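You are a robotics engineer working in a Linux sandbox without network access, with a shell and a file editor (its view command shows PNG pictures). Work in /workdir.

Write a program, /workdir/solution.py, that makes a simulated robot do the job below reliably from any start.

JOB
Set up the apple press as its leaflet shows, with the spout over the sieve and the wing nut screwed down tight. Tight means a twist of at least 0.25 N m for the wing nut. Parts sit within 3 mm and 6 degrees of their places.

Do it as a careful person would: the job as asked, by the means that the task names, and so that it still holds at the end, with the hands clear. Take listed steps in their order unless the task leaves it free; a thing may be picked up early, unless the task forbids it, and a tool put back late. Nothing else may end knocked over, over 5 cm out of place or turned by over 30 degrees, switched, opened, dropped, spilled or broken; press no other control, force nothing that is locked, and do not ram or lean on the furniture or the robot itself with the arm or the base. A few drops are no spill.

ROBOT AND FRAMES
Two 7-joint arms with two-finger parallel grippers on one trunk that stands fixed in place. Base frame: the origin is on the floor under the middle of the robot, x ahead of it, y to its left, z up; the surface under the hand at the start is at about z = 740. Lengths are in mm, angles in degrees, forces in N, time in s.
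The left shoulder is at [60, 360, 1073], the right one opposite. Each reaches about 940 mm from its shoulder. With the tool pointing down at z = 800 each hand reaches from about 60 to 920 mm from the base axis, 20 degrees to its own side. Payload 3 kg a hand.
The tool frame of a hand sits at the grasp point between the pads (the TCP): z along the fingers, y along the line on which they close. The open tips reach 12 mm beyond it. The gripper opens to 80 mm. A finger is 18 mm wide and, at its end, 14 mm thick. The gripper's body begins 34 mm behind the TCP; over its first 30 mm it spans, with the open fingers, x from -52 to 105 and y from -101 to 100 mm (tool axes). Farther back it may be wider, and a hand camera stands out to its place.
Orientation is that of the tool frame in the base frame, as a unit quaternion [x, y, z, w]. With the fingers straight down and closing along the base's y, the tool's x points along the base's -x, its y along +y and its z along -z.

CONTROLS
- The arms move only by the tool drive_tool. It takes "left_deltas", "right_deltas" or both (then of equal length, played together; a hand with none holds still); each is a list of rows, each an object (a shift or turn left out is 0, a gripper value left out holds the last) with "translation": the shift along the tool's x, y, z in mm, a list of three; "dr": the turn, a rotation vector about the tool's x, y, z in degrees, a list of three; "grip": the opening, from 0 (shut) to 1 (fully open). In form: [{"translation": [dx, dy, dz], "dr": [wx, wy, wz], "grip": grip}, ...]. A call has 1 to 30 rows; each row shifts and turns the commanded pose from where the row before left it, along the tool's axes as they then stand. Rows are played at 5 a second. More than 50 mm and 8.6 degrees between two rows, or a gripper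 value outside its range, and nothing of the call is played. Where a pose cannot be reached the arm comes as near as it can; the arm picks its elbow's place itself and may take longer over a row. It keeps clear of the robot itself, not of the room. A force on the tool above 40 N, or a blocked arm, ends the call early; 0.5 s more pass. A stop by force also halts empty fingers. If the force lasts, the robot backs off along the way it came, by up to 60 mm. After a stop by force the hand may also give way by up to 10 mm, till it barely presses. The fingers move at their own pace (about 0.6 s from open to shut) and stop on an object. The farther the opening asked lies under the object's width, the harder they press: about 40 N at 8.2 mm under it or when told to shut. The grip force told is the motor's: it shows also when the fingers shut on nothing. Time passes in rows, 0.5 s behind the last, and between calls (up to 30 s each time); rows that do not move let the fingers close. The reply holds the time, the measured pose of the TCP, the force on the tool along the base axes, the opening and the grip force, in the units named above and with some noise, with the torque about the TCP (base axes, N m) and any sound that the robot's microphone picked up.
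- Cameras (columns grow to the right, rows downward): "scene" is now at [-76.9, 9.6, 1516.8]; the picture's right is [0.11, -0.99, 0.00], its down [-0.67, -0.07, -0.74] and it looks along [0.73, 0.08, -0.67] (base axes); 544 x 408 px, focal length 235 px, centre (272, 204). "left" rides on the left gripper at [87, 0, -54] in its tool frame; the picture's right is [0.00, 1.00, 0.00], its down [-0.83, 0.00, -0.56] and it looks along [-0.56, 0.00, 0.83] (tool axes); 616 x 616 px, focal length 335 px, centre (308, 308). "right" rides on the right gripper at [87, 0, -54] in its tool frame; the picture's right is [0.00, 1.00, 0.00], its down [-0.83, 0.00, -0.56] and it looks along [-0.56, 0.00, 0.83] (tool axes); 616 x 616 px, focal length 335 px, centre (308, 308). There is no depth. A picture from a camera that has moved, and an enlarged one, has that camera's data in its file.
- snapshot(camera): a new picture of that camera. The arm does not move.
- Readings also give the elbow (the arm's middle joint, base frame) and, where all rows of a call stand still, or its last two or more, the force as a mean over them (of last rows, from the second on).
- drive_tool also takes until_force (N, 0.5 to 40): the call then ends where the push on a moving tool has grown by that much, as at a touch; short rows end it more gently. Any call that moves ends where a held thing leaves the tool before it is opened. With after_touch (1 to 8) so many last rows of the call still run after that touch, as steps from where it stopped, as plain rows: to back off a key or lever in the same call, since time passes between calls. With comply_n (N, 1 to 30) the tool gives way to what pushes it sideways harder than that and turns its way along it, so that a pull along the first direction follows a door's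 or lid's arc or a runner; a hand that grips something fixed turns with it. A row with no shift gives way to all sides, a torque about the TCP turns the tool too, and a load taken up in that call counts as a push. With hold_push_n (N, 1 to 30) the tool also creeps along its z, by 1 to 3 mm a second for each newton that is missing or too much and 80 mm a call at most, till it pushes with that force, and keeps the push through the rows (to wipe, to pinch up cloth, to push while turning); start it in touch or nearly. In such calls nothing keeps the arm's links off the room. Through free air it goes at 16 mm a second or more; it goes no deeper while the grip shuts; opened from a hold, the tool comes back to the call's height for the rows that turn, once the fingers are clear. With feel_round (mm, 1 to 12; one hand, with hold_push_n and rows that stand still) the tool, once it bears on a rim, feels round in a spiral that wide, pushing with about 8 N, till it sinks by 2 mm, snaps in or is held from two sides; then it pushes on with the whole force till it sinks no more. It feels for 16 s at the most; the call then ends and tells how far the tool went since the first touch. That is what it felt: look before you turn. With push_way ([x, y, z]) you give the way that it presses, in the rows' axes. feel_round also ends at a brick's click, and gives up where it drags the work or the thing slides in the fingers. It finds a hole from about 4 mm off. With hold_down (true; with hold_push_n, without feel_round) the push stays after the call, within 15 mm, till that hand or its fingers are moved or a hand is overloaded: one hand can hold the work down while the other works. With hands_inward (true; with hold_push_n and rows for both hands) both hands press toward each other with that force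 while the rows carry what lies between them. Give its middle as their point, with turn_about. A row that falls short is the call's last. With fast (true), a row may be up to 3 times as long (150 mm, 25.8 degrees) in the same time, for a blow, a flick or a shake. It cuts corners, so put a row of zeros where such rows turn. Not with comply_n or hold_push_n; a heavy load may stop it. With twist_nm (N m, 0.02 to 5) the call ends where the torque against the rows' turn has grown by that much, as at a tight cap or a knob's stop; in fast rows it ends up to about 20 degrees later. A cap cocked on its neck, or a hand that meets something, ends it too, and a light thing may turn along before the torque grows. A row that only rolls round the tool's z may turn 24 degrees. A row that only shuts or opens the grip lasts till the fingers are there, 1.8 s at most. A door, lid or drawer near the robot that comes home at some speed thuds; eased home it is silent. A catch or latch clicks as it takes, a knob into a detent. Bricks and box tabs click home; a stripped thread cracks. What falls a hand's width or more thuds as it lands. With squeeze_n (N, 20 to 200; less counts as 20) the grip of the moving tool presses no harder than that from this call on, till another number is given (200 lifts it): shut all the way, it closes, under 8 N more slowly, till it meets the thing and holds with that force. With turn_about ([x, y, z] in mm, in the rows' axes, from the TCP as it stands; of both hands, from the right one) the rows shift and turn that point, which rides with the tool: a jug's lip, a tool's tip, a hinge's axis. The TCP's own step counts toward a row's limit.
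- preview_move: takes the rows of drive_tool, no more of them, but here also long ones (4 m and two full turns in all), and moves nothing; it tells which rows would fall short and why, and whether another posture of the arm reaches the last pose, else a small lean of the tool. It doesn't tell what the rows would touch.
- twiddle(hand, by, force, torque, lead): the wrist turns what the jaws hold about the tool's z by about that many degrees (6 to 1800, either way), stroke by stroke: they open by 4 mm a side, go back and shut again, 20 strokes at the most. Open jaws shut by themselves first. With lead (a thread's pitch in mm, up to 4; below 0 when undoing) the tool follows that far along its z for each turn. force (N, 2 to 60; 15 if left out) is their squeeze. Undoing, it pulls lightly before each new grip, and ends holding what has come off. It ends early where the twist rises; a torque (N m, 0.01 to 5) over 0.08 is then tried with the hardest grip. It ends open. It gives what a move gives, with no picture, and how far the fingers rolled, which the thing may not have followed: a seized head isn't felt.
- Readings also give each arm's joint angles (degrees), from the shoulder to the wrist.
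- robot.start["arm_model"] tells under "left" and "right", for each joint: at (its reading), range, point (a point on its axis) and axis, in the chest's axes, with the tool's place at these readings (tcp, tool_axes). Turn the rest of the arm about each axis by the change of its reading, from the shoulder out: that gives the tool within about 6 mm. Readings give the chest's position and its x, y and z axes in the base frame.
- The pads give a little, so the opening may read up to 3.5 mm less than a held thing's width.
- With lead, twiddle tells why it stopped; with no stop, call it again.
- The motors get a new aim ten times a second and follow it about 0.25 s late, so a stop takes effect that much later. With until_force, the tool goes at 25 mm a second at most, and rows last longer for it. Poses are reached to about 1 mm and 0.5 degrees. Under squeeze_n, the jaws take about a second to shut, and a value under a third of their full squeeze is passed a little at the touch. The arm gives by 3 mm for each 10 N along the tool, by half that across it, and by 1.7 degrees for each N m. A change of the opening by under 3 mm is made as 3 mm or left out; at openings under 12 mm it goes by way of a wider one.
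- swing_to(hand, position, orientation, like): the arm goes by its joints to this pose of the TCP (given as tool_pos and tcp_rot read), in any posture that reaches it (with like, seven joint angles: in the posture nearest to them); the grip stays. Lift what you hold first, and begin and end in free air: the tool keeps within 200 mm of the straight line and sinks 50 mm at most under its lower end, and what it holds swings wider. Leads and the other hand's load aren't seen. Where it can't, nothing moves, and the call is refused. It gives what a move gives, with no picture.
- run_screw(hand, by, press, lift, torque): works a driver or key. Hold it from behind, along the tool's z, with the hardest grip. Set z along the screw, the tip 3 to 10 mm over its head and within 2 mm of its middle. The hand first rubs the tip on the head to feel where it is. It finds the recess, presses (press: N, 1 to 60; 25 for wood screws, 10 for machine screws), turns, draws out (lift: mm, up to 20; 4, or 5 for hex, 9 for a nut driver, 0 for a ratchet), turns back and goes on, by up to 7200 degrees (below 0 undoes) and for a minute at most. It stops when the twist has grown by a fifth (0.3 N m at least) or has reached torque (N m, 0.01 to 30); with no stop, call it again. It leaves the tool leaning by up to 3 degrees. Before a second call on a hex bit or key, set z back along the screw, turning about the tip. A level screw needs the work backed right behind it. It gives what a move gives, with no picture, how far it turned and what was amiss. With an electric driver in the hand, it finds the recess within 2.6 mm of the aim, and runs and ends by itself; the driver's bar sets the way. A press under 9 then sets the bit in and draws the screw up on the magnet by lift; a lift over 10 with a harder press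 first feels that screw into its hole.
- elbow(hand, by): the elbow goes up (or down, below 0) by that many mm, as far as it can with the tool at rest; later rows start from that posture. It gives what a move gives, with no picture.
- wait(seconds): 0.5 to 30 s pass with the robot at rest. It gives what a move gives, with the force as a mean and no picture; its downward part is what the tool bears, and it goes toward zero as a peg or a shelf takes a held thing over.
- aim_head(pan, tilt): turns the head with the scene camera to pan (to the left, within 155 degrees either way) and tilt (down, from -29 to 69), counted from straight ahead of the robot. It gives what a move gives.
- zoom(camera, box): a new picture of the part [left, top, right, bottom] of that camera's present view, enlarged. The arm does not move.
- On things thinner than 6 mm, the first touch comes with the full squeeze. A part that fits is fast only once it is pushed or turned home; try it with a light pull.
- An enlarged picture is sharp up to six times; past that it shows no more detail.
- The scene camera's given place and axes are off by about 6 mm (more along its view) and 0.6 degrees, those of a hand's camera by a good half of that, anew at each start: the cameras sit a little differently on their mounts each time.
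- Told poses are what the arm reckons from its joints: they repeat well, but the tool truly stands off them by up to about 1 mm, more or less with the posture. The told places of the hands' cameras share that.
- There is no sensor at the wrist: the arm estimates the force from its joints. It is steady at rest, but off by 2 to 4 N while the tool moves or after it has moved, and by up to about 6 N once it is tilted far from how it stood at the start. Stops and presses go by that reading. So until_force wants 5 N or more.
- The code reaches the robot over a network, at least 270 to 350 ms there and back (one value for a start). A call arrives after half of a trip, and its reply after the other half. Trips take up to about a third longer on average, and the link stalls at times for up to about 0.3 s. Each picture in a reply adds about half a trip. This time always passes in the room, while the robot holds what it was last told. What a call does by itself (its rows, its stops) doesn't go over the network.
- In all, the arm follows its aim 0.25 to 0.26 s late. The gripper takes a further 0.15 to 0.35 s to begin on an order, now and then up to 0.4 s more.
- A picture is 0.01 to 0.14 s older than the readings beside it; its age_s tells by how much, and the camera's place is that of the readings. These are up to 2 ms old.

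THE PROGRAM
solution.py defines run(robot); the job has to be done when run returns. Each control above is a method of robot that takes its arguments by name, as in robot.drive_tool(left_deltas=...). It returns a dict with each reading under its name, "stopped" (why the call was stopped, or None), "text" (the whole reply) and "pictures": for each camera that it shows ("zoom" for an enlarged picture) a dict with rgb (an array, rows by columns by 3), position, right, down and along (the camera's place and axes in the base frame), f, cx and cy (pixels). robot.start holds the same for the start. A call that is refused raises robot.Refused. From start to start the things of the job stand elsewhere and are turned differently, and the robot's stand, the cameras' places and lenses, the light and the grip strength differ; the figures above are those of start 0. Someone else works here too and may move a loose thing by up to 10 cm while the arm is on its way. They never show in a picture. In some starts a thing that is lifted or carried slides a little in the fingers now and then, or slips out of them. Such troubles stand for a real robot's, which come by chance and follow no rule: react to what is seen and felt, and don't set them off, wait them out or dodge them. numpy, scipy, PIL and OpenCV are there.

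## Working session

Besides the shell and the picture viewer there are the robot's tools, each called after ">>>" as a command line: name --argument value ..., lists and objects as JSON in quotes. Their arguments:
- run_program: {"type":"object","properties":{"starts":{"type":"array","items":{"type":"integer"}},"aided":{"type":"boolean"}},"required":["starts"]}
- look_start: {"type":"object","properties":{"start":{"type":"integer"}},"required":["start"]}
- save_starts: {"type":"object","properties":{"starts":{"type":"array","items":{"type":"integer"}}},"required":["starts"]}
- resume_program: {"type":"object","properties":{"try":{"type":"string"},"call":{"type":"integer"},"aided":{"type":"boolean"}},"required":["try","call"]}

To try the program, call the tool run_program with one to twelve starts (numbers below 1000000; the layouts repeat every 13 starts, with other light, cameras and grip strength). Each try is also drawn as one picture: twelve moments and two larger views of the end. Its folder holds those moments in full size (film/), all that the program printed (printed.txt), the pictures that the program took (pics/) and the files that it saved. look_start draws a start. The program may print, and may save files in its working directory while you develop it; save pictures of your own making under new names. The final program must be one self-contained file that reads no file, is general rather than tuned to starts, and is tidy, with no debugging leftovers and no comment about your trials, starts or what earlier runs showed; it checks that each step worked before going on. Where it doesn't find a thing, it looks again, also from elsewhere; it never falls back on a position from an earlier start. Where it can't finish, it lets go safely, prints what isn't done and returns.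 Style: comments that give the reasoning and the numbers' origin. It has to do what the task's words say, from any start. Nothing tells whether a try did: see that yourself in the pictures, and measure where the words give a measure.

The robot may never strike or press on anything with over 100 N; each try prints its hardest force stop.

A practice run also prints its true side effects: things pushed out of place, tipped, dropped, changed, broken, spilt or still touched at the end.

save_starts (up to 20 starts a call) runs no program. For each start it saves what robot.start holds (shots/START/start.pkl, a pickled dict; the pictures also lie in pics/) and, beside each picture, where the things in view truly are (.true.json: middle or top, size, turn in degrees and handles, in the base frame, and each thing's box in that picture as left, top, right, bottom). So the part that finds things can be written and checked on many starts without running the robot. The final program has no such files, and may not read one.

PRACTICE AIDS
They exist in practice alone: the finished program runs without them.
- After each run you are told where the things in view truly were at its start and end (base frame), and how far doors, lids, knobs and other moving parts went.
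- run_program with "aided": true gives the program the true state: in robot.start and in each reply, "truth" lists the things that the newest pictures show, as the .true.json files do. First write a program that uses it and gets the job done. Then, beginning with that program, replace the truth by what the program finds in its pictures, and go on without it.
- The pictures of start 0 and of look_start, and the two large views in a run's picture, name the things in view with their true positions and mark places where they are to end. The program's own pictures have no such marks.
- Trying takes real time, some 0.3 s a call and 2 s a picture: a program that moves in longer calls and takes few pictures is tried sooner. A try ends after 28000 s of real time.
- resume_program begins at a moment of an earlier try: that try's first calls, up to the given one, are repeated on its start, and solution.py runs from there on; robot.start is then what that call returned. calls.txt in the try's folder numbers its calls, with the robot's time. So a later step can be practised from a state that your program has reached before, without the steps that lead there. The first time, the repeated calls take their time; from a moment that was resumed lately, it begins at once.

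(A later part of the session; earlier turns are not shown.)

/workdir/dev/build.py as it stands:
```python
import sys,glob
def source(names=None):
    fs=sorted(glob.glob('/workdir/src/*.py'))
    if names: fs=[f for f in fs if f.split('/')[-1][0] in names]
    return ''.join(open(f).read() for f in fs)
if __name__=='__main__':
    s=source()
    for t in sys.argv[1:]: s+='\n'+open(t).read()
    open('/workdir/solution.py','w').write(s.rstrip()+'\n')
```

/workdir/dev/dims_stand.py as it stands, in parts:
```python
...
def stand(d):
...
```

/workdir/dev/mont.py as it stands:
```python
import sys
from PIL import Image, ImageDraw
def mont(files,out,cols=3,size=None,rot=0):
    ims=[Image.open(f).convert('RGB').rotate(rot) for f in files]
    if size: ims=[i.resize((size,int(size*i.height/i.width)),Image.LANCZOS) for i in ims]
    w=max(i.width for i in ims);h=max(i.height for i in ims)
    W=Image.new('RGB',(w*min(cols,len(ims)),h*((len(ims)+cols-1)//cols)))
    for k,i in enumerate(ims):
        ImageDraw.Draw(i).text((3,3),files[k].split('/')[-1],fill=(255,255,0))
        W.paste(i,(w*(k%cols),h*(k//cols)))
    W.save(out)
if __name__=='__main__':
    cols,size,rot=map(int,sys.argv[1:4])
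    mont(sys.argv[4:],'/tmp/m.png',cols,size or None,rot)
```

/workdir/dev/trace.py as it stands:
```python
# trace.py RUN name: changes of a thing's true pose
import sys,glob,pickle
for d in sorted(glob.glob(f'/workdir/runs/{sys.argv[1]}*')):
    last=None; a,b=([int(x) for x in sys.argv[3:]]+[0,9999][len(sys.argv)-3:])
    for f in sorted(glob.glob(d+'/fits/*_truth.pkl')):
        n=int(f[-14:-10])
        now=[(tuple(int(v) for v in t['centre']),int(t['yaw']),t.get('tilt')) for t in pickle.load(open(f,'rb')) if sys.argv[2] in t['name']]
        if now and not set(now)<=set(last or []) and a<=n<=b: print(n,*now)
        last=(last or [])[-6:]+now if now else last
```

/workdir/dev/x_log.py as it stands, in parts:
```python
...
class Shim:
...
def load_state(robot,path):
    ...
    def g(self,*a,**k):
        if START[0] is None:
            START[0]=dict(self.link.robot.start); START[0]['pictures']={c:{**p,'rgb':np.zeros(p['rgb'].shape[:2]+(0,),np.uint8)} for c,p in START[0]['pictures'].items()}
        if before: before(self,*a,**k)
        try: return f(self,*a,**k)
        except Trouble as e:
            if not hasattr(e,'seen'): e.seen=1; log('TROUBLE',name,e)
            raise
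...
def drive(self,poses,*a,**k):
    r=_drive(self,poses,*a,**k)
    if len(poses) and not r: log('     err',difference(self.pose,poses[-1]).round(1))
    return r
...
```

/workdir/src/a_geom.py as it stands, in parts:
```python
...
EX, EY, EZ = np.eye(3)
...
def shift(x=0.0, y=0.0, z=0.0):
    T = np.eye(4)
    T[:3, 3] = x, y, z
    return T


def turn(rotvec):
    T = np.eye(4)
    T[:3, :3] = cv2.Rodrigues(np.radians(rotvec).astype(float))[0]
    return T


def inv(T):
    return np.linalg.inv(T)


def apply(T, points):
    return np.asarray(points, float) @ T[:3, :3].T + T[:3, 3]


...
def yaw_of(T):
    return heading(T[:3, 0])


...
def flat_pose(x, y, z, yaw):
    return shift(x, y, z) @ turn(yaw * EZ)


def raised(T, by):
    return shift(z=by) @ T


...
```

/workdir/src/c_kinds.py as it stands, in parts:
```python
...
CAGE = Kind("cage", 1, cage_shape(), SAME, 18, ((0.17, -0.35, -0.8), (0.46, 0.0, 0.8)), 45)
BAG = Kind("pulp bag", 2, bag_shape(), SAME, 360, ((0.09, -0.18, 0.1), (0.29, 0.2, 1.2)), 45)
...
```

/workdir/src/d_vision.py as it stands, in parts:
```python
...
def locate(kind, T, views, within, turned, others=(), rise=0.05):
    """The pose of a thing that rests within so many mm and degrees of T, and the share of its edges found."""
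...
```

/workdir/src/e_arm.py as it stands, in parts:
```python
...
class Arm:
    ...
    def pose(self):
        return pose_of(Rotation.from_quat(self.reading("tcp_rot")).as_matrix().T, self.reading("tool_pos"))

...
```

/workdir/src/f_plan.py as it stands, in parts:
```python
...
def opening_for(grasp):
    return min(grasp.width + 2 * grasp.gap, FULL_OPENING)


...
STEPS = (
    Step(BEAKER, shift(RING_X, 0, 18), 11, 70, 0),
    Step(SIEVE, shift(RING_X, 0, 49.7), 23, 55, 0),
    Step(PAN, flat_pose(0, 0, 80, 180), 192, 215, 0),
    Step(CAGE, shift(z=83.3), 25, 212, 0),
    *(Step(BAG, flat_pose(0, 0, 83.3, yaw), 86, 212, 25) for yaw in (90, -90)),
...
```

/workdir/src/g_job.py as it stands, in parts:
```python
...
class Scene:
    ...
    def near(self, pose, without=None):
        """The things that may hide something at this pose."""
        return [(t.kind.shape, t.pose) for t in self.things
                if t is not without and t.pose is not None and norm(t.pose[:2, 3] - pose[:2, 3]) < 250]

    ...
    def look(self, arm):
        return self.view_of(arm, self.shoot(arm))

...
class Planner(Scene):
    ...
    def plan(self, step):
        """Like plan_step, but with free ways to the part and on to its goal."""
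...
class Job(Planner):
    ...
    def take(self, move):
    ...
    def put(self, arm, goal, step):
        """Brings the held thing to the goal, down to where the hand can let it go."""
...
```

View /tmp/m.png

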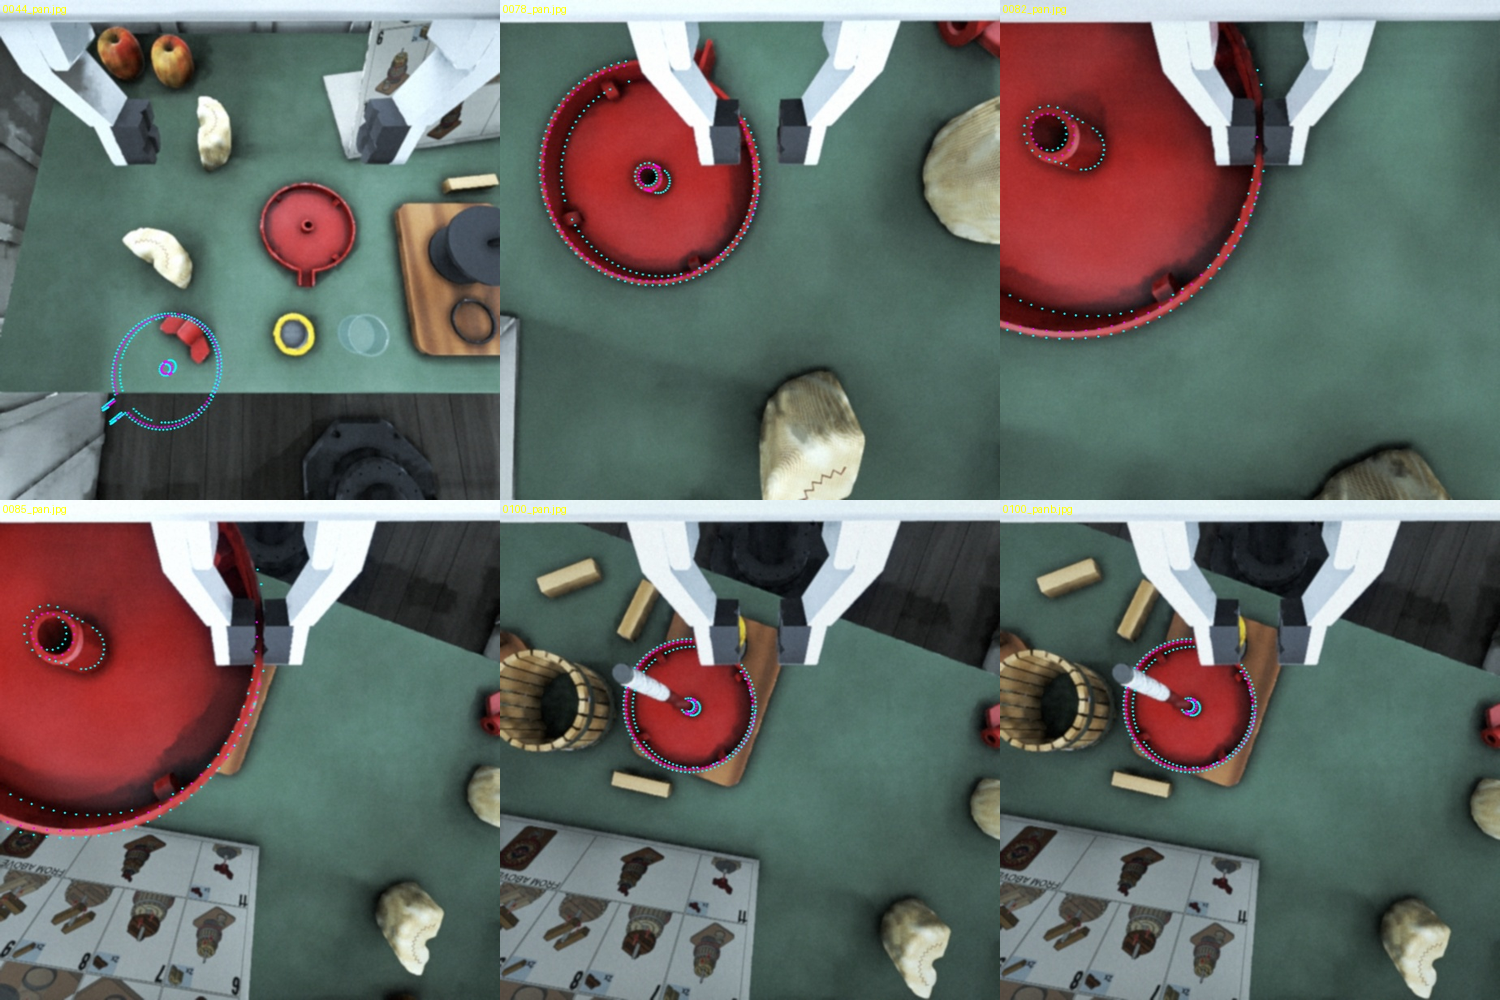

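```bash
cd /workdir && cat > /tmp/tail.py <<'E'
def run(robot):
    job=load_state(robot,'/workdir/runs/024_start46/state_345.pkl')
    step=STEPS[5]; rng=np.random.default_rng(0)
    job.built+= [t for t in job.things if t.kind is CAGE]
    move,final=job.plan(step); arm,thing=move.arm,move.thing; g=move.grasp
    goal=arm.stand@step.place
    job.take(move); job.put(arm,goal,step); first=True; out={}
    for rep in range(8):
      for y,yaw,drop in ((-1.2,0,25),(0,0,25),(1.2,0,25),(0,3,25),(0,0,36),(1.2,0,36),(0,0,12)):
        if not first:
            tool=thing.pose@g.pose
            arm.drive([tool],rest=1); arm.drive([],opening=0,rest=1); arm.held,arm.grip=thing,inv(arm.pose)@thing.pose
        first=False
        to=raised(goal@shift(y=y)@turn(yaw*EZ),drop+rng.uniform(-1,1))@inv(arm.grip)
        arm.drive([to],speed=15,rest=2)
        P=arm.pose@arm.grip; arm.held=None
        arm.drive([],opening=opening_for(g),rest=2)
        thing.pose,share=locate(BAG,flat_pose(*P[:2,3],goal[2,3],yaw_of(P)),[job.look(arm)],8,12,job.near(goal,thing))
        m=BAG.shape.middle; e,e0=(apply(inv(goal)@X,m)-m for X in (thing.pose,P)); out.setdefault((y,yaw,drop),[]).append(f"{e0[1]:.1f}>{e[1]:.1f}")
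    for k,v in out.items(): print(k,*v)
E
python3 dev/build.py dev/x_log.py /tmp/tail.py
```

```text
(no output)
```

>>> resume_program --try "024_start46" --call 345

```text
start 46: the program ran to its end; ended at 1473 s after 293 calls; force stops 0; side effects: none; picture: runs/035_start46/film.png
truly, at the start (base frame, mm): press stand middle [606.0, 54.0, 873.0], turned -91.0 degrees; juice beaker middle [515.0, 220.0, 765.0], turned -60.0 degrees; juice sieve middle [542.0, 338.0, 753.0], turned 28.0 degrees; drip pan middle [695.0, 268.0, 751.0], turned 164.0 degrees; slatted cage middle [757.0, -142.0, 780.0], turned -26.0 degrees; apple pulp bag middle [599.0, 532.0, 776.0], turned 110.0 degrees; half-moon board middle [596.0, -216.0, 756.0], turned 82.0 degrees; apple pulp bag middle [805.0, 498.0, 776.0], turned 78.0 degrees; half-moon board middle [736.0, -295.0, 756.0], turned -1.0 degrees; pressing block middle [823.0, 34.0, 750.0], turned 6.0 degrees; pressing block middle [507.0, -129.0, 750.0], turned 1.0 degrees; pressing block middle [510.0, -230.0, 750.0], turned 69.0 degrees; pressing block middle [612.0, -451.0, 750.0], turned 123.0 degrees; pressure plate middle [488.0, -348.0, 750.0], turned 0.0 degrees; wing nut middle [460.0, 396.0, 755.0], turned 96.0 degrees
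truly, at the end (base frame, mm): press stand middle [606.0, 54.0, 873.0], turned -91.0 degrees; juice beaker middle [533.0, 55.0, 783.0], turned -106.0 degrees; juice sieve middle [533.0, 56.0, 803.0], turned -94.0 degrees; drip pan middle [624.0, 54.0, 831.0], turned -92.0 degrees; slatted cage middle [705.0, -174.0, 780.0], turned -22.0 degrees; apple pulp bag middle [666.0, 53.0, 859.0], turned -91.0 degrees; half-moon board middle [596.0, -216.0, 756.0], turned 82.0 degrees; half-moon board middle [736.0, -295.0, 756.0], turned -1.0 degrees; pressing block middle [780.0, 175.0, 750.0], turned 4.0 degrees; pressing block middle [507.0, -129.0, 750.0], turned 1.0 degrees; pressing block middle [510.0, -230.0, 750.0], turned 69.0 degrees; pressing block middle [612.0, -451.0, 750.0], turned 123.0 degrees; pressure plate middle [488.0, -348.0, 750.0], turned 0.0 degrees; wing nut middle [460.0, 396.0, 755.0], turned 96.0 degrees; press leaflet middle [1003.0, -35.0, 873.0], turned -92.0 degrees
(-1.2, 0, 25) -1.4>0.5 -0.8>0.8 -1.1>-0.9 -0.7>2.3 -1.3>0.6 -1.6>-1.4 -0.9>-0.1 -0.7>1.3
(0, 0, 25) 0.5>2.3 -0.0>4.7 0.2>0.0 0.3>1.7 0.6>0.6 -0.1>2.0 0.2>1.2 -0.2>1.5
(1.2, 0, 25) 1.2>3.1 0.7>2.8 1.2>1.9 1.6>3.5 0.8>0.9 1.3>1.7 0.7>1.6 1.2>2.9
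(0, 3, 25) 0.7>1.2 0.2>0.3 0.3>4.4 -0.3>-0.2 0.2>2.7 0.4>1.8 0.7>1.0 -0.1>-0.4
(0, 0, 36) -0.2>-0.3 0.1>2.7 -0.2>0.8 -0.7>1.1 -0.1>1.7 -0.2>1.9 -0.1>3.1 0.2>0.2
(1.2, 0, 36) 1.3>2.1 0.7>1.2 0.7>3.8 1.3>4.4 1.8>2.6 1.2>1.7 1.6>3.6 0.8>2.2
(0, 0, 12) -0.3>1.4 0.7>1.0 0.1>0.6 -0.1>-0.1 0.6>1.8 0.6>0.5 0.1>1.6 0.4>2.9
```

```bash
cd /workdir && python3 dev/lg.py 034_start28 120 330 0 | grep -v "fit \|verdict" | cut -c1-170 | head -70
```

```text
# 034_start28
121 == put [623.73 7.48 823.66] 88.4
122 TROUBLE put a pulp bag slipped out of the fingers
122 == recover
122 == search pulp bag
131 !! fallen pulp bag 0 (array([624.81,242.64,782.18]),42) 0.36 9s
131 !! fallen pulp bag 45.0 (array([620.8 ,236.74,777.15]),179) 0.96 16s
131 !! find_at pulp bag True (array([620.8 ,236.74,777.15]),179)
131 == inspect
140 == take pulp bag left g5 cost=1.0 from [796.47 355.43 740. ] yaw -76 to [623.73 7.48 848.66] yaw 88 cpu=55
148 == put [623.73 7.48 823.66] 88.4
159 == take pulp bag left g76 cost=9.6 from [607.05 259.11 813.31] yaw 33 to [696.06 424.39 788.99] yaw -87 cpu=61
166 == lay_down
172 == search pulp bag
181 !! fallen pulp bag 0 (array([760.29,386.77,798.68]),45) 0.34 13s
181 !! fallen pulp bag 45.0 (array([753.74,396.99,767.94]),84) 0.81 23s
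181 !! find_at pulp bag True (array([753.74,396.99,767.94]),84)
181 == take pulp bag left g71 cost=6.3 from [722.13 419.52 790.09] yaw -131 to [674.48 240. 740. ] yaw 90 cpu=101
188 TROUBLE take the fingers did not close on a pulp bag as they should
188 == recover
188 == search pulp bag
197 !! find_at pulp bag True (array([757.21,402.85,768.07]),85)
197 == inspect
206 == take pulp bag left g221 cost=6.1 from [724.79 423.48 790.89] yaw -128 to [672.05 549.48 777.02] yaw 88 cpu=108
213 == lay_down
220 == search pulp bag
229 !! fallen pulp bag 0 (array([598.63,551.68,776.35]),42) 0.0 10s
229 !! fallen pulp bag 45.0 (array([598.56,551.96,773.79]),97) 0.91 18s
229 !! find_at pulp bag True (array([598.56,551.96,773.79]),97)
229 == take pulp bag left g71 cost=6.6 from [566.55 557.06 804.55] yaw -93 to [648. 266.48 740. ] yaw 180 cpu=140
236 TROUBLE take the fingers did not close on a pulp bag as they should
236 == recover
236 == search pulp bag
245 !! find_at pulp bag True (array([598.89,552.96,772.72]),95)
245 == inspect
254 !! fallen pulp bag 0 (array([654.21,2.14,872.66]),31) 0.6 9s
254 !! find_at pulp bag True (array([654.21,2.14,872.66]),31)
254 == take pulp bag left g7 cost=3.0 from [613.47 6.75 854.89] yaw -99 to [623.73 7.48 848.66] yaw 88 cpu=158
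262 TROUBLE take the fingers did not close on a pulp bag as they should
262 == recover
262 == search pulp bag
271 !! find_at pulp bag True (array([594.4 ,10.16,859.4 ]),0)
271 == inspect
283 !! find_at cage True (array([620.32,7.55,864.23]),0)
283 == take cage right g2 cost=1.0 from [620.25 7.5 824.23] yaw 52 to [ 652. -452. 740.] yaw -120 cpu=168
293 == lay_down
300 == take pulp bag right g8 cost=1.2 from [621.16 9.52 823.61] yaw 89 to [ 722.93 -178.76 740. ] yaw 120 cpu=185
307 == lay_down
313 == take cage right g2 cost=1.5 from [ 652.67 -453.7 740. ] yaw -122 to [623.73 6.88 823.32] yaw -128 cpu=188
320 == put [623.73 6.88 823.32] -127.6
330 == take pulp bag right g8 cost=1.1 from [ 721.43 -178.19 740.01] yaw 120 to [623.73 6.88 848.32] yaw 88 cpu=190
```

```bash
cd /workdir && python3 dev/lg.py 034_start32 150 410 0 | grep -v "fit \|verdict\|inspect\|recover\|search" | cut -c1-170 | head -70
```

```text
# 034_start32
152 == take cage left g2 cost=1.5 from [740.24 -85.9 739.96] yaw 140 to [625. 105.13 823.34] yaw -160 cpu=62
159 == put [625. 105.13 823.34] -160.5
168 == take pulp bag left g20 cost=0.8 from [736.1 529.82 740. ] yaw 134 to [625. 105.13 848.34] yaw 92 cpu=64
175 == put [625. 105.13 823.34] 91.5
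185 == take pulp bag left g8 cost=1.2 from [958.94 316.48 739.99] yaw 2 to [625. 105.13 848.34] yaw -88 cpu=66
192 == put [625. 105.13 823.34] -88.5
193 TROUBLE put a pulp bag slipped out of the fingers
203 !! fallen pulp bag 0 (array([862.92,315.4 ,788.08]),21) 0.29 13s
203 !! fallen pulp bag 45.0 (array([882.11,326.54,767.04]),94) 0.93 22s
203 !! find_at pulp bag True (array([882.11,326.54,767.04]),94)
212 == take pulp bag left g221 cost=7.1 from [854.23 306.46 795.61] yaw -47 to [661.21 558.71 782.35] yaw 67 cpu=108
219 TROUBLE take a pulp bag slipped out of the fingers
228 !! find_at pulp bag True (array([865.98,320.9 ,779.77]),98)
237 == take pulp bag left g270 cost=6.6 from [838.13 301.68 808.95] yaw -36 to [689.23 463.86 778.78] yaw 66 cpu=114
244 TROUBLE take the fingers did not close on a pulp bag as they should
253 !! fallen pulp bag 0 (array([839.56,304.6 ,794.71]),25) 0.28 10s
253 !! fallen pulp bag 45.0 (array([845.82,298.55,767.11]),92) 0.88 19s
253 !! find_at pulp bag True (array([845.82,298.55,767.11]),92)
262 == take pulp bag left g220 cost=6.4 from [825.94 269.52 794.66] yaw -42 to [664.44 571.45 781.49] yaw 84 cpu=148
269 == lay_down
286 !! fallen pulp bag 0 (array([592.11,581.97,773.95]),40) 0.0 12s
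286 !! fallen pulp bag 45.0 (array([592.13,579.69,772.22]),105) 0.86 20s
286 !! find_at pulp bag True (array([592.13,579.69,772.22]),105)
288 == take pulp bag left g271 cost=6.7 from [564.84 588.3 806.55] yaw -97 to [748.93 509.33 776.78] yaw -16 cpu=186
295 TROUBLE take the fingers did not close on a pulp bag as they should
304 !! find_at pulp bag True (array([591.79,580.86,769.96]),100)
313 == take pulp bag left g71 cost=5.9 from [561.88 590.25 801.81] yaw -98 to [670.93 493.24 740. ] yaw 120 cpu=190
320 TROUBLE take a pulp bag slipped out of the fingers
329 !! find_at pulp bag True (array([590.54,576.06,770.28]),99)
338 == take pulp bag left g71 cost=6.3 from [559.9 585.48 801.42] yaw -98 to [670.93 493.24 740. ] yaw 120 cpu=194
345 TROUBLE take the fingers did not close on a pulp bag as they should
357 !! find_at pulp bag True (array([590.17,572.75,770.93]),100)
368 == take pulp bag left g71 cost=8.8 from [559.74 579.47 802.96] yaw -96 to [589.24 678.93 740. ] yaw 150 cpu=199
375 TROUBLE take a pulp bag slipped out of the fingers
384 !! find_at pulp bag True (array([589.08,570.81,771.13]),98)
393 == take pulp bag left g71 cost=12.3 from [557.69 577.12 802.31] yaw -95 to [589.24 678.93 740. ] yaw 150 cpu=205
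400 TROUBLE take a pulp bag slipped out of the fingers
403 == end cpu 205
```

```bash
cd /workdir && python3 dev/lg.py 034_start28 113 122 3 | cut -c1-170; python3 dev/lg.py 034_start28 181 188 3 | cut -c1-170;  python3 dev/lg.py 034_start28 229 236 3 | cut -c1-170; python3 dev/lg.py 034_start32 185 193 3 | cut -c1-170; python3 dev/lg.py 034_start32 212 219 3 | cut -c1-170; python3 dev/lg.py 034_start32 237 244 3 | cut -c1-170;  python3 dev/lg.py 034_start32 313 320 3 | cut -c1-170; python3 dev/trace.py 034_start32 bag 190 410 | cut -c1-100
```

```text
# 034_start28
 113 t=297 r n=13 p=[451.6,-400.5,1110.5] F=[-0.9,0.7,2.0] M=[-0.21,-0.17,0.09] o=21.6 g=0.0 q7=0.9 q=[11.4,-29.8,-15.2]
 err [ 1.6 -0.5 0.5 0. 0.2 0.3]
 114 t=299 swing r n=0 {'hand': 'right','position': [451.6,-400.5,1110.5],'orientation': [-0.003,1.0,0.0,-0.002],'like': [-7.676618423359629,-28.766462374830713,1.5890366
 115 t=304 l n=18 p=[664.3,408.0,901.8] F=[-0.6,-0.1,0.7] M=[-0.04,0.01,-0.1] o=58.2 g=0.0 q7=77.0 q=[-25.2,23.0,17.0]
 err [-1. 0.9 -0.8 -0. 0.2 0.2]
 116 fit bag share=0.92 d=[-0.41 0.07 0.01 0. -0. 0.02] at=[647.97 376.13 740.02] yaw=-71.9 tilt=0.0
 117 t=309 l n=3 u p=[665.1,407.4,816.5] F=[-0.2,0.6,1.8] M=[-0.07,0.15,-0.17] o=58.2 g=0.0 q7=73.5 q=[-26.1,33.7,18.6]
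 err [ 0.2 0.2 -0.1 -0. 0.2 0.2]
 118 t=310 l n=1 u p=[664.8,406.6,813.0] F=[0.4,0.2,2.3] M=[0.11,0.06,-0.2] o=58.2 g=0.0 q7=72.5 q=[-26.3,34.1,18.9]
 err [-0.1 -0.6 0.4 0.1 -0.4 -0.2]
 119 t=312 l n=1 p=[664.6,407.0,812.8] F=[0.6,0.5,1.8] M=[-0.06,0.02,-0.13] o=48.8 g=30.1 q7=72.7 q=[-26.2,34.1,18.8]
 120 fit bag share=0.89 d=[ 0.1 0.69 0.08 -0.16 -0.11 -0.03] at=[647.3 376.23 739.74] yaw=-72.0 tilt=0.1
 121 t=314 l n=1 {'until_force': 14.0} p=[664.2,407.3,842.6] F=[0.7,-0.8,-3.0] M=[0.1,0.09,-0.12] o=48.8 g=30.0 q7=74.1 q=[-26.1,30.1,18.5]
 err [-0.4 0.3 -0.2 0.2 -0. 0. ]
121 == put [623.73 7.48 823.66] 88.4
 122 t=319 l n=30 p=[634.2,231.5,1041.2] F=[-0.8,0.4,2.2] M=[-0.07,-0.27,-0.24] o=0.0 g=23.4 q7=37.3 q=[-19.0,24.5,32.5] STOP18 the held thing left t 
122 TROUBLE put a pulp bag slipped out of the fingers
122 == recover
122 == search pulp bag
# 034_start28
181 !! fallen pulp bag 0 (array([760.29,386.77,798.68]),45) 0.34 13s
181 !! fallen pulp bag 45.0 (array([753.74,396.99,767.94]),84) 0.81 23s
181 !! find_at pulp bag True (array([753.74,396.99,767.94]),84)
181 == take pulp bag left g71 cost=6.3 from [722.13 419.52 790.09] yaw -131 to [674.48 240. 740. ] yaw 90 cpu=101
 182 t=539 l n=21 p=[746.5,353.6,890.0] F=[-0.3,-1.2,1.3] M=[0.09,-0.09,-0.04] o=49.2 g=0.0 q7=-23.9 q=[4.2,64.2,11.3]
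 err [-0.3 -0.1 0.5 -0.1 0.2 -0.1]
 183 fit bag share=0.82 d=[ 0.38 -0.24 -0. 0. 0. -0.84] at=[723.26 422.28 790.09] yaw=-131.7 tilt=83.9
 184 t=544 l n=3 u p=[747.2,356.7,802.9] F=[0.2,-0.8,2.2] M=[0.01,0.0,0.08] o=49.2 g=0.1 q7=-22.0 q=[4.4,72.2,10.0]
 err [ 0.3 0.6 -0.6 0.1 -0.1 0.2]
 185 t=545 l n=1 u p=[746.9,355.5,800.3] F=[0.3,0.1,3.2] M=[-0.13,0.27,-0.04] o=49.2 g=0.5 q7=-22.1 q=[4.5,72.1,10.0]
 err [-0. -0.6 0.8 0.1 -0.1 -0.3]
 186 t=546 l n=1 p=[747.1,355.6,799.6] F=[-0.4,-0.8,2.7] M=[-0.2,0.09,0.12] o=0.0 g=21.0 q7=-22.1 q=[4.4,72.0,10.0]
 187 t=548 l n=2 p=[747.1,355.1,800.5] F=[-1.2,-1.5,3.3] M=[-0.05,0.23,-0.01] o=49.7 g=0.0 q7=-22.0 q=[4.5,71.9,10.0]
 188 t=553 l n=2 u p=[747.1,356.2,889.8] F=[0.2,-0.8,0.3] M=[0.06,0.11,-0.15] o=49.9 g=0.0 q7=-24.4 q=[4.3,62.5,9.9]
 err [ 0. 1.1 -0.7 -0.1 0.1 0.1]
188 TROUBLE take the fingers did not close on a pulp bag as they should
188 == recover
188 == search pulp bag
# 034_start28
229 !! fallen pulp bag 0 (array([598.63,551.68,776.35]),42) 0.0 10s
229 !! fallen pulp bag 45.0 (array([598.56,551.96,773.79]),97) 0.91 18s
229 !! find_at pulp bag True (array([598.56,551.96,773.79]),97)
229 == take pulp bag left g71 cost=6.6 from [566.55 557.06 804.55] yaw -93 to [648. 266.48 740. ] yaw 180 cpu=140
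 230 t=694 l n=24 p=[628.7,522.6,898.4] F=[-0.9,-0.9,2.2] M=[0.02,0.0,-0.18] o=49.0 g=0.1 q7=-29.1 q=[-0.1,65.5,-25.7]
 err [ 0.2 -0.2 0.4 -0.2 -0.2 -0.2]
 231 fit bag share=0.85 d=[ 0.42 0.57 0. -0. -0. -0.32] at=[567.72 557.63 804.55] yaw=-92.9 tilt=97.5
 232 t=699 l n=3 u p=[629.0,523.4,811.5] F=[-1.7,0.2,3.4] M=[-0.03,-0.18,-0.06] o=49.0 g=0.0 q7=-26.5 q=[-2.0,74.3,-23.5]
 err [-0.5 0.4 -0.5 0.3 -0.1 0.2]
 233 t=700 l n=1 u p=[629.4,522.7,809.1] F=[-0.8,0.6,3.0] M=[-0.25,-0.06,-0.11] o=49.0 g=0.0 q7=-26.6 q=[-2.8,76.0,-23.2]
 err [-0.1 -0.3 1.1 -0.2 0.4 0.1]
 234 t=702 l n=1 p=[629.3,523.3,808.4] F=[-0.8,1.2,2.5] M=[-0.24,0.03,-0.09] o=0.0 g=23.5 q7=-26.6 q=[-2.8,76.0,-23.2]
 235 t=704 l n=2 p=[629.5,523.1,808.1] F=[-1.0,0.7,2.4] M=[-0.17,-0.06,0.0] o=48.8 g=0.0 q7=-26.6 q=[-2.9,76.2,-23.1]
 236 t=708 l n=2 u p=[629.5,522.6,898.2] F=[-1.0,0.3,0.3] M=[-0.26,-0.04,-0.09] o=48.8 g=0.2 q7=-28.4 q=[-1.3,66.3,-24.0]
 err [ 0. -0.5 0.1 0.1 -0.2 -0. ]
236 TROUBLE take the fingers did not close on a pulp bag as they should
236 == recover
236 == search pulp bag
# 034_start32
 185 fit bag share=0.94 d=[ 0. 0.23 0. -0. 0. -0.3 ] at=[626.36 104.61 823.35] yaw=91.2 tilt=0.0
 185 fit bag share=0.95 d=[ 0.73 -0.25 0.39 0.16 0.49 -0.3 ] at=[625.73 104.88 823.74] yaw=91.2 tilt=0.5
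 185 fit bag share=0.94 d=[-0.26 0.12 0.39 0.05 0.21 -0. ] at=[626.1 104.73 823.74] yaw=91.2 tilt=0.2
 verdict pulp bag True [-0.2 -1. 0.6] -0.3 0.5
185 == take pulp bag left g8 cost=1.2 from [958.94 316.48 739.99] yaw 2 to [625. 105.13 848.34] yaw -88 cpu=66
 186 t=527 l n=18 p=[928.1,342.5,902.1] F=[2.0,-0.9,-0.1] M=[0.22,-0.14,-0.03] o=57.7 g=0.1 q7=17.8 q=[-4.0,58.5,6.3]
 err [-1.1 1.3 -0.7 0.2 0.2 0.1]
 187 fit bag share=0.89 d=[-0.16 -0.02 0.01 0. -0. 0.09] at=[961.03 316.46 740. ] yaw=2.0 tilt=0.0
 188 t=532 l n=3 u p=[931.8,341.6,815.7] F=[2.5,-1.7,0.4] M=[0.3,0.0,-0.03] o=57.7 g=0.2 q7=18.0 q=[-2.7,70.4,4.6]
 err [ 0.6 0.5 -1.1 -0.3 -0.1 0.1]
 189 t=533 l n=1 u p=[931.0,340.9,813.8] F=[1.1,-1.7,-1.1] M=[0.25,-0.15,0.02] o=57.7 g=0.0 q7=18.5 q=[-2.2,70.5,3.8]
 err [-0.2 -0.2 1. 0.2 -0.2 0.1]
 190 t=535 l n=1 p=[931.0,341.1,813.9] F=[-0.4,-1.8,-0.5] M=[0.34,-0.18,-0.1] o=48.4 g=41.2 q7=18.7 q=[-2.2,70.5,3.8]
 191 fit bag share=0.83 d=[-0.09 -0.24 -0.05 0.07 -0. -0.15] at=[960.86 316.03 739.96] yaw=2.0 tilt=0.2
 192 t=538 l n=1 {'until_force': 14.0} p=[930.7,341.0,843.5] F=[0.7,-0.4,-4.1] M=[0.24,-0.05,-0.29] o=48.4 g=40.8 q7=18.3 q=[-2.6,66.1,4.4]
 err [-0.3 -0.1 -0.4 -0.1 0.2 -0. ]
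192 == put [625. 105.13 823.34] -88.5
 193 t=541 l n=27 p=[841.2,272.4,931.9] F=[0.4,-1.1,-1.3] M=[0.24,-0.16,-0.22] o=6.4 g=0.1 q7=-13.0 q=[-26.9,48.0,36.5] STOP9 the held thing left t 
193 TROUBLE put a pulp bag slipped out of the fingers
193 == recover
193 == search pulp bag
# 034_start32
 verdict sieve True [-0.2 0.5 1.1] -0.0 0.7
 verdict drip pan True [-0.2 0.7 0.2] -0.0 0.7
 verdict cage True [ 0.5 -0.5 0.3] -0.1 0.1
 verdict pulp bag True [-0.8 -1.7 0.3] -0.2 0.7
212 == take pulp bag left g221 cost=7.1 from [854.23 306.46 795.61] yaw -47 to [661.21 558.71 782.35] yaw 67 cpu=108
 213 t=627 l n=25 p=[856.8,354.0,864.6] F=[1.1,-2.0,-0.1] M=[0.29,-0.03,-0.32] o=80.0 g=0.1 q7=-66.9 q=[-2.6,54.4,-0.1]
 err [-2. 0.9 -0.8 0.3 0.3 -0. ]
 214 fit bag share=0.86 d=[ 0.49 -0.18 0. 0. -0. 0.27] at=[853.22 307.78 795.61] yaw=-47.0 tilt=93.9
 215 t=631 l n=3 u p=[858.5,353.7,780.0] F=[1.1,-1.5,0.7] M=[0.19,-0.04,-0.33] o=80.0 g=0.2 q7=-69.6 q=[-2.3,64.2,-0.1]
 err [ 0.9 -0.8 0.6 -0.2 0.1 0.2]
 216 t=632 l n=1 u p=[857.3,354.6,775.6] F=[0.3,-1.5,-1.8] M=[0.25,-0.13,-0.09] o=80.0 g=0.0 q7=-70.5 q=[-2.6,64.5,0.2]
 err [-0.3 0.1 0.2 -0.2 -0.2 -0.2]
 217 t=634 l n=1 p=[857.0,354.4,775.2] F=[-0.3,-1.4,-0.8] M=[-0.02,0.03,-0.17] o=72.8 g=41.2 q7=-70.4 q=[-2.5,64.6,0.2]
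 218 fit bag share=0.73 d=[-0.01 -0.27 0.02 -0.02 0.01 -0.02] at=[853.12 307.96 795.52] yaw=-47.0 tilt=93.9
 218 fit bag share=0.85 d=[ 0.18 0.13 0.28 -0.03 -0.07 -0.02] at=[854.97 306.26 793.04] yaw=-47.0 tilt=93.9
 219 t=637 l n=1 {'until_force': 14.0} p=[857.1,354.5,805.7] F=[-0.7,-2.6,0.8] M=[0.24,-0.03,-0.16] o=0.0 g=24.9 q7=-69.4 q=[-2.3,60.7,-0.2] STOP1 the held thing left t 
219 TROUBLE take a pulp bag slipped out of the fingers
219 == recover
219 == search pulp bag
# 034_start32
 verdict sieve True [-0.1 0.4 1.3] -0.0 0.7
 verdict drip pan True [-0.3 0.7 -0.2] 0.1 0.4
 verdict cage True [ 0.4 -0.6 0.3] -0.2 0.2
 verdict pulp bag True [-0.6 -1.8 0.2] -0.3 0.6
237 == take pulp bag left g270 cost=6.6 from [838.13 301.68 808.95] yaw -36 to [689.23 463.86 778.78] yaw 66 cpu=114
 238 t=693 l n=26 p=[886.5,308.2,892.2] F=[1.1,-1.9,-0.8] M=[0.07,0.17,-0.24] o=79.7 g=0.0 q7=-52.6 q=[6.4,61.3,-11.7]
 err [-1.6 0.8 -2. 0. 0.3 -0.2]
 239 fit bag share=0.59 d=[ 0.96 -0.79 -0. -0. 0. -0.21] at=[843.89 300.95 808.95] yaw=-32.9 tilt=97.6
 240 t=698 l n=3 u p=[893.6,308.9,808.0] F=[2.3,-1.3,0.3] M=[0.12,0.07,-0.03] o=79.7 g=0.1 q7=-50.6 q=[5.4,71.8,-10.1]
 err [ 0.1 -0.2 -0.2 0. -0.1 0.2]
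 241 t=699 l n=1 u p=[893.3,309.5,804.1] F=[-0.1,-2.1,1.0] M=[0.31,-0.22,-0.12] o=79.7 g=0.1 q7=-50.7 q=[5.3,72.3,-10.0]
 err [-0.2 0.4 -0.1 0. -0.1 0.2]
 242 t=701 l n=1 p=[892.8,309.0,803.4] F=[1.0,-1.7,-1.0] M=[0.12,-0.1,-0.2] o=0.0 g=21.0 q7=-50.5 q=[5.3,72.4,-10.0]
 243 t=703 l n=2 p=[893.0,309.0,804.5] F=[-0.7,-1.2,-0.9] M=[0.13,-0.17,-0.24] o=79.7 g=0.0 q7=-50.5 q=[5.3,72.3,-10.0]
 244 t=707 l n=2 u p=[893.5,308.3,894.7] F=[2.1,-3.0,-2.0] M=[0.38,0.05,-0.32] o=79.7 g=0.1 q7=-49.5 q=[7.6,62.8,-14.3]
 err [ 0.5 -0.7 0.2 0. 0. 0. ]
244 TROUBLE take the fingers did not close on a pulp bag as they should
244 == recover
244 == search pulp bag
# 034_start32
 verdict sieve True [-0.2 0.3 1.2] -0.0 0.8
 verdict drip pan True [-0.2 0.7 0.6] 0.1 0.9
 verdict cage True [ 0.4 -0.5 0.4] -0.2 0.2
 verdict pulp bag True [-0.7 -1.6 0.5] -0.3 0.8
313 == take pulp bag left g71 cost=5.9 from [561.88 590.25 801.81] yaw -98 to [670.93 493.24 740. ] yaw 120 cpu=190
 314 t=952 l n=28 p=[620.8,550.6,895.5] F=[0.4,-4.2,-0.2] M=[0.26,-0.05,-0.45] o=49.0 g=0.1 q7=-27.2 q=[-14.6,65.0,3.8]
 err [ 0.6 0.6 1.5 0.2 0.1 -0.1]
 315 fit bag share=0.82 d=[ 0.4 0.77 0. -0. -0. 0.62] at=[562.28 590.27 801.81] yaw=-97.4 tilt=99.8
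 316 t=957 l n=3 u p=[621.0,549.8,807.5] F=[-1.3,-2.5,0.5] M=[0.03,-0.29,-0.35] o=49.0 g=0.0 q7=-26.0 q=[-14.4,76.2,3.1]
 err [-0. -0.8 -0.5 -0.1 0. -0. ]
 317 t=958 l n=1 u p=[621.2,551.1,803.8] F=[-1.0,-2.8,-0.7] M=[0.14,-0.12,-0.37] o=49.0 g=0.1 q7=-26.2 q=[-14.4,77.3,3.0]
 err [ 0.2 0.5 -0.2 -0.1 0. -0. ]
 318 t=960 l n=1 p=[621.4,551.1,804.8] F=[-0.7,-1.4,0.8] M=[0.27,0.04,-0.21] o=42.0 g=40.2 q7=-26.1 q=[-14.3,77.1,2.9]
 319 fit bag share=0.79 d=[-0.35 0.35 -0.06 -0.12 -0.07 0.43] at=[562.63 590.56 801.69] yaw=-97.8 tilt=99.7
 319 fit bag share=0.88 d=[-0.43 0.07 0.09 -0.03 -0.29 0.08] at=[562.75 589.72 798.3 ] yaw=-97.5 tilt=99.5
 320 t=962 l n=1 {'until_force': 14.0} p=[620.3,550.7,820.2] F=[0.1,-3.0,-1.2] M=[0.19,0.02,-0.59] o=0.0 g=0.2 q7=-25.8 q=[-14.5,73.3,3.2] STOP1 the held thing left t 
320 TROUBLE take a pulp bag slipped out of the fingers
320 == recover
320 == search pulp bag
195 ((600, 104, 859), 91, 0) ((882, 327, 765), -47, 90)
221 ((600, 104, 859), 91, 0) ((869, 321, 765), -37, 90)
246 ((600, 104, 859), 91, 0) ((846, 299, 765), -41, 90)
271 ((600, 104, 859), 91, 0) ((619, 576, 826), 84, 51)
275 ((600, 104, 859), 91, 0) ((594, 578, 765), 83, 90)
297 ((600, 104, 859), 91, 0) ((593, 579, 765), 82, 90)
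319 ((600, 104, 859), 91, 0) ((593, 580, 765), 83, 90)
322 ((600, 104, 859), 91, 0) ((592, 575, 765), 83, 90)
374 ((600, 104, 859), 91, 0) ((592, 573, 765), 83, 90)
377 ((600, 104, 859), 91, 0) ((591, 572, 765), 84, 90)
399 ((600, 104, 859), 91, 0) ((591, 572, 765), 83, 90)
```

```bash
cd /workdir && python3 - <<'E'
from PIL import Image
import sys; sys.path.insert(0,'dev')
from mont import mont
fs=['runs/034_start32/fits/%s.jpg'%n for n in ('0214_bag','0218_bag','0239_bag','0315_bag','0319_bag')]+['runs/034_start28/fits/0183_bag.jpg']
out=[]
for k,f in enumerate(fs):
    im=Image.open(f); im=im.crop((108,0,508,400)) ; im.save(f'/tmp/c{k}.png'); out.append(f'/tmp/c{k}.png')
mont(out,'/tmp/m.png',3,500)
E
```

```text
(no output)
```

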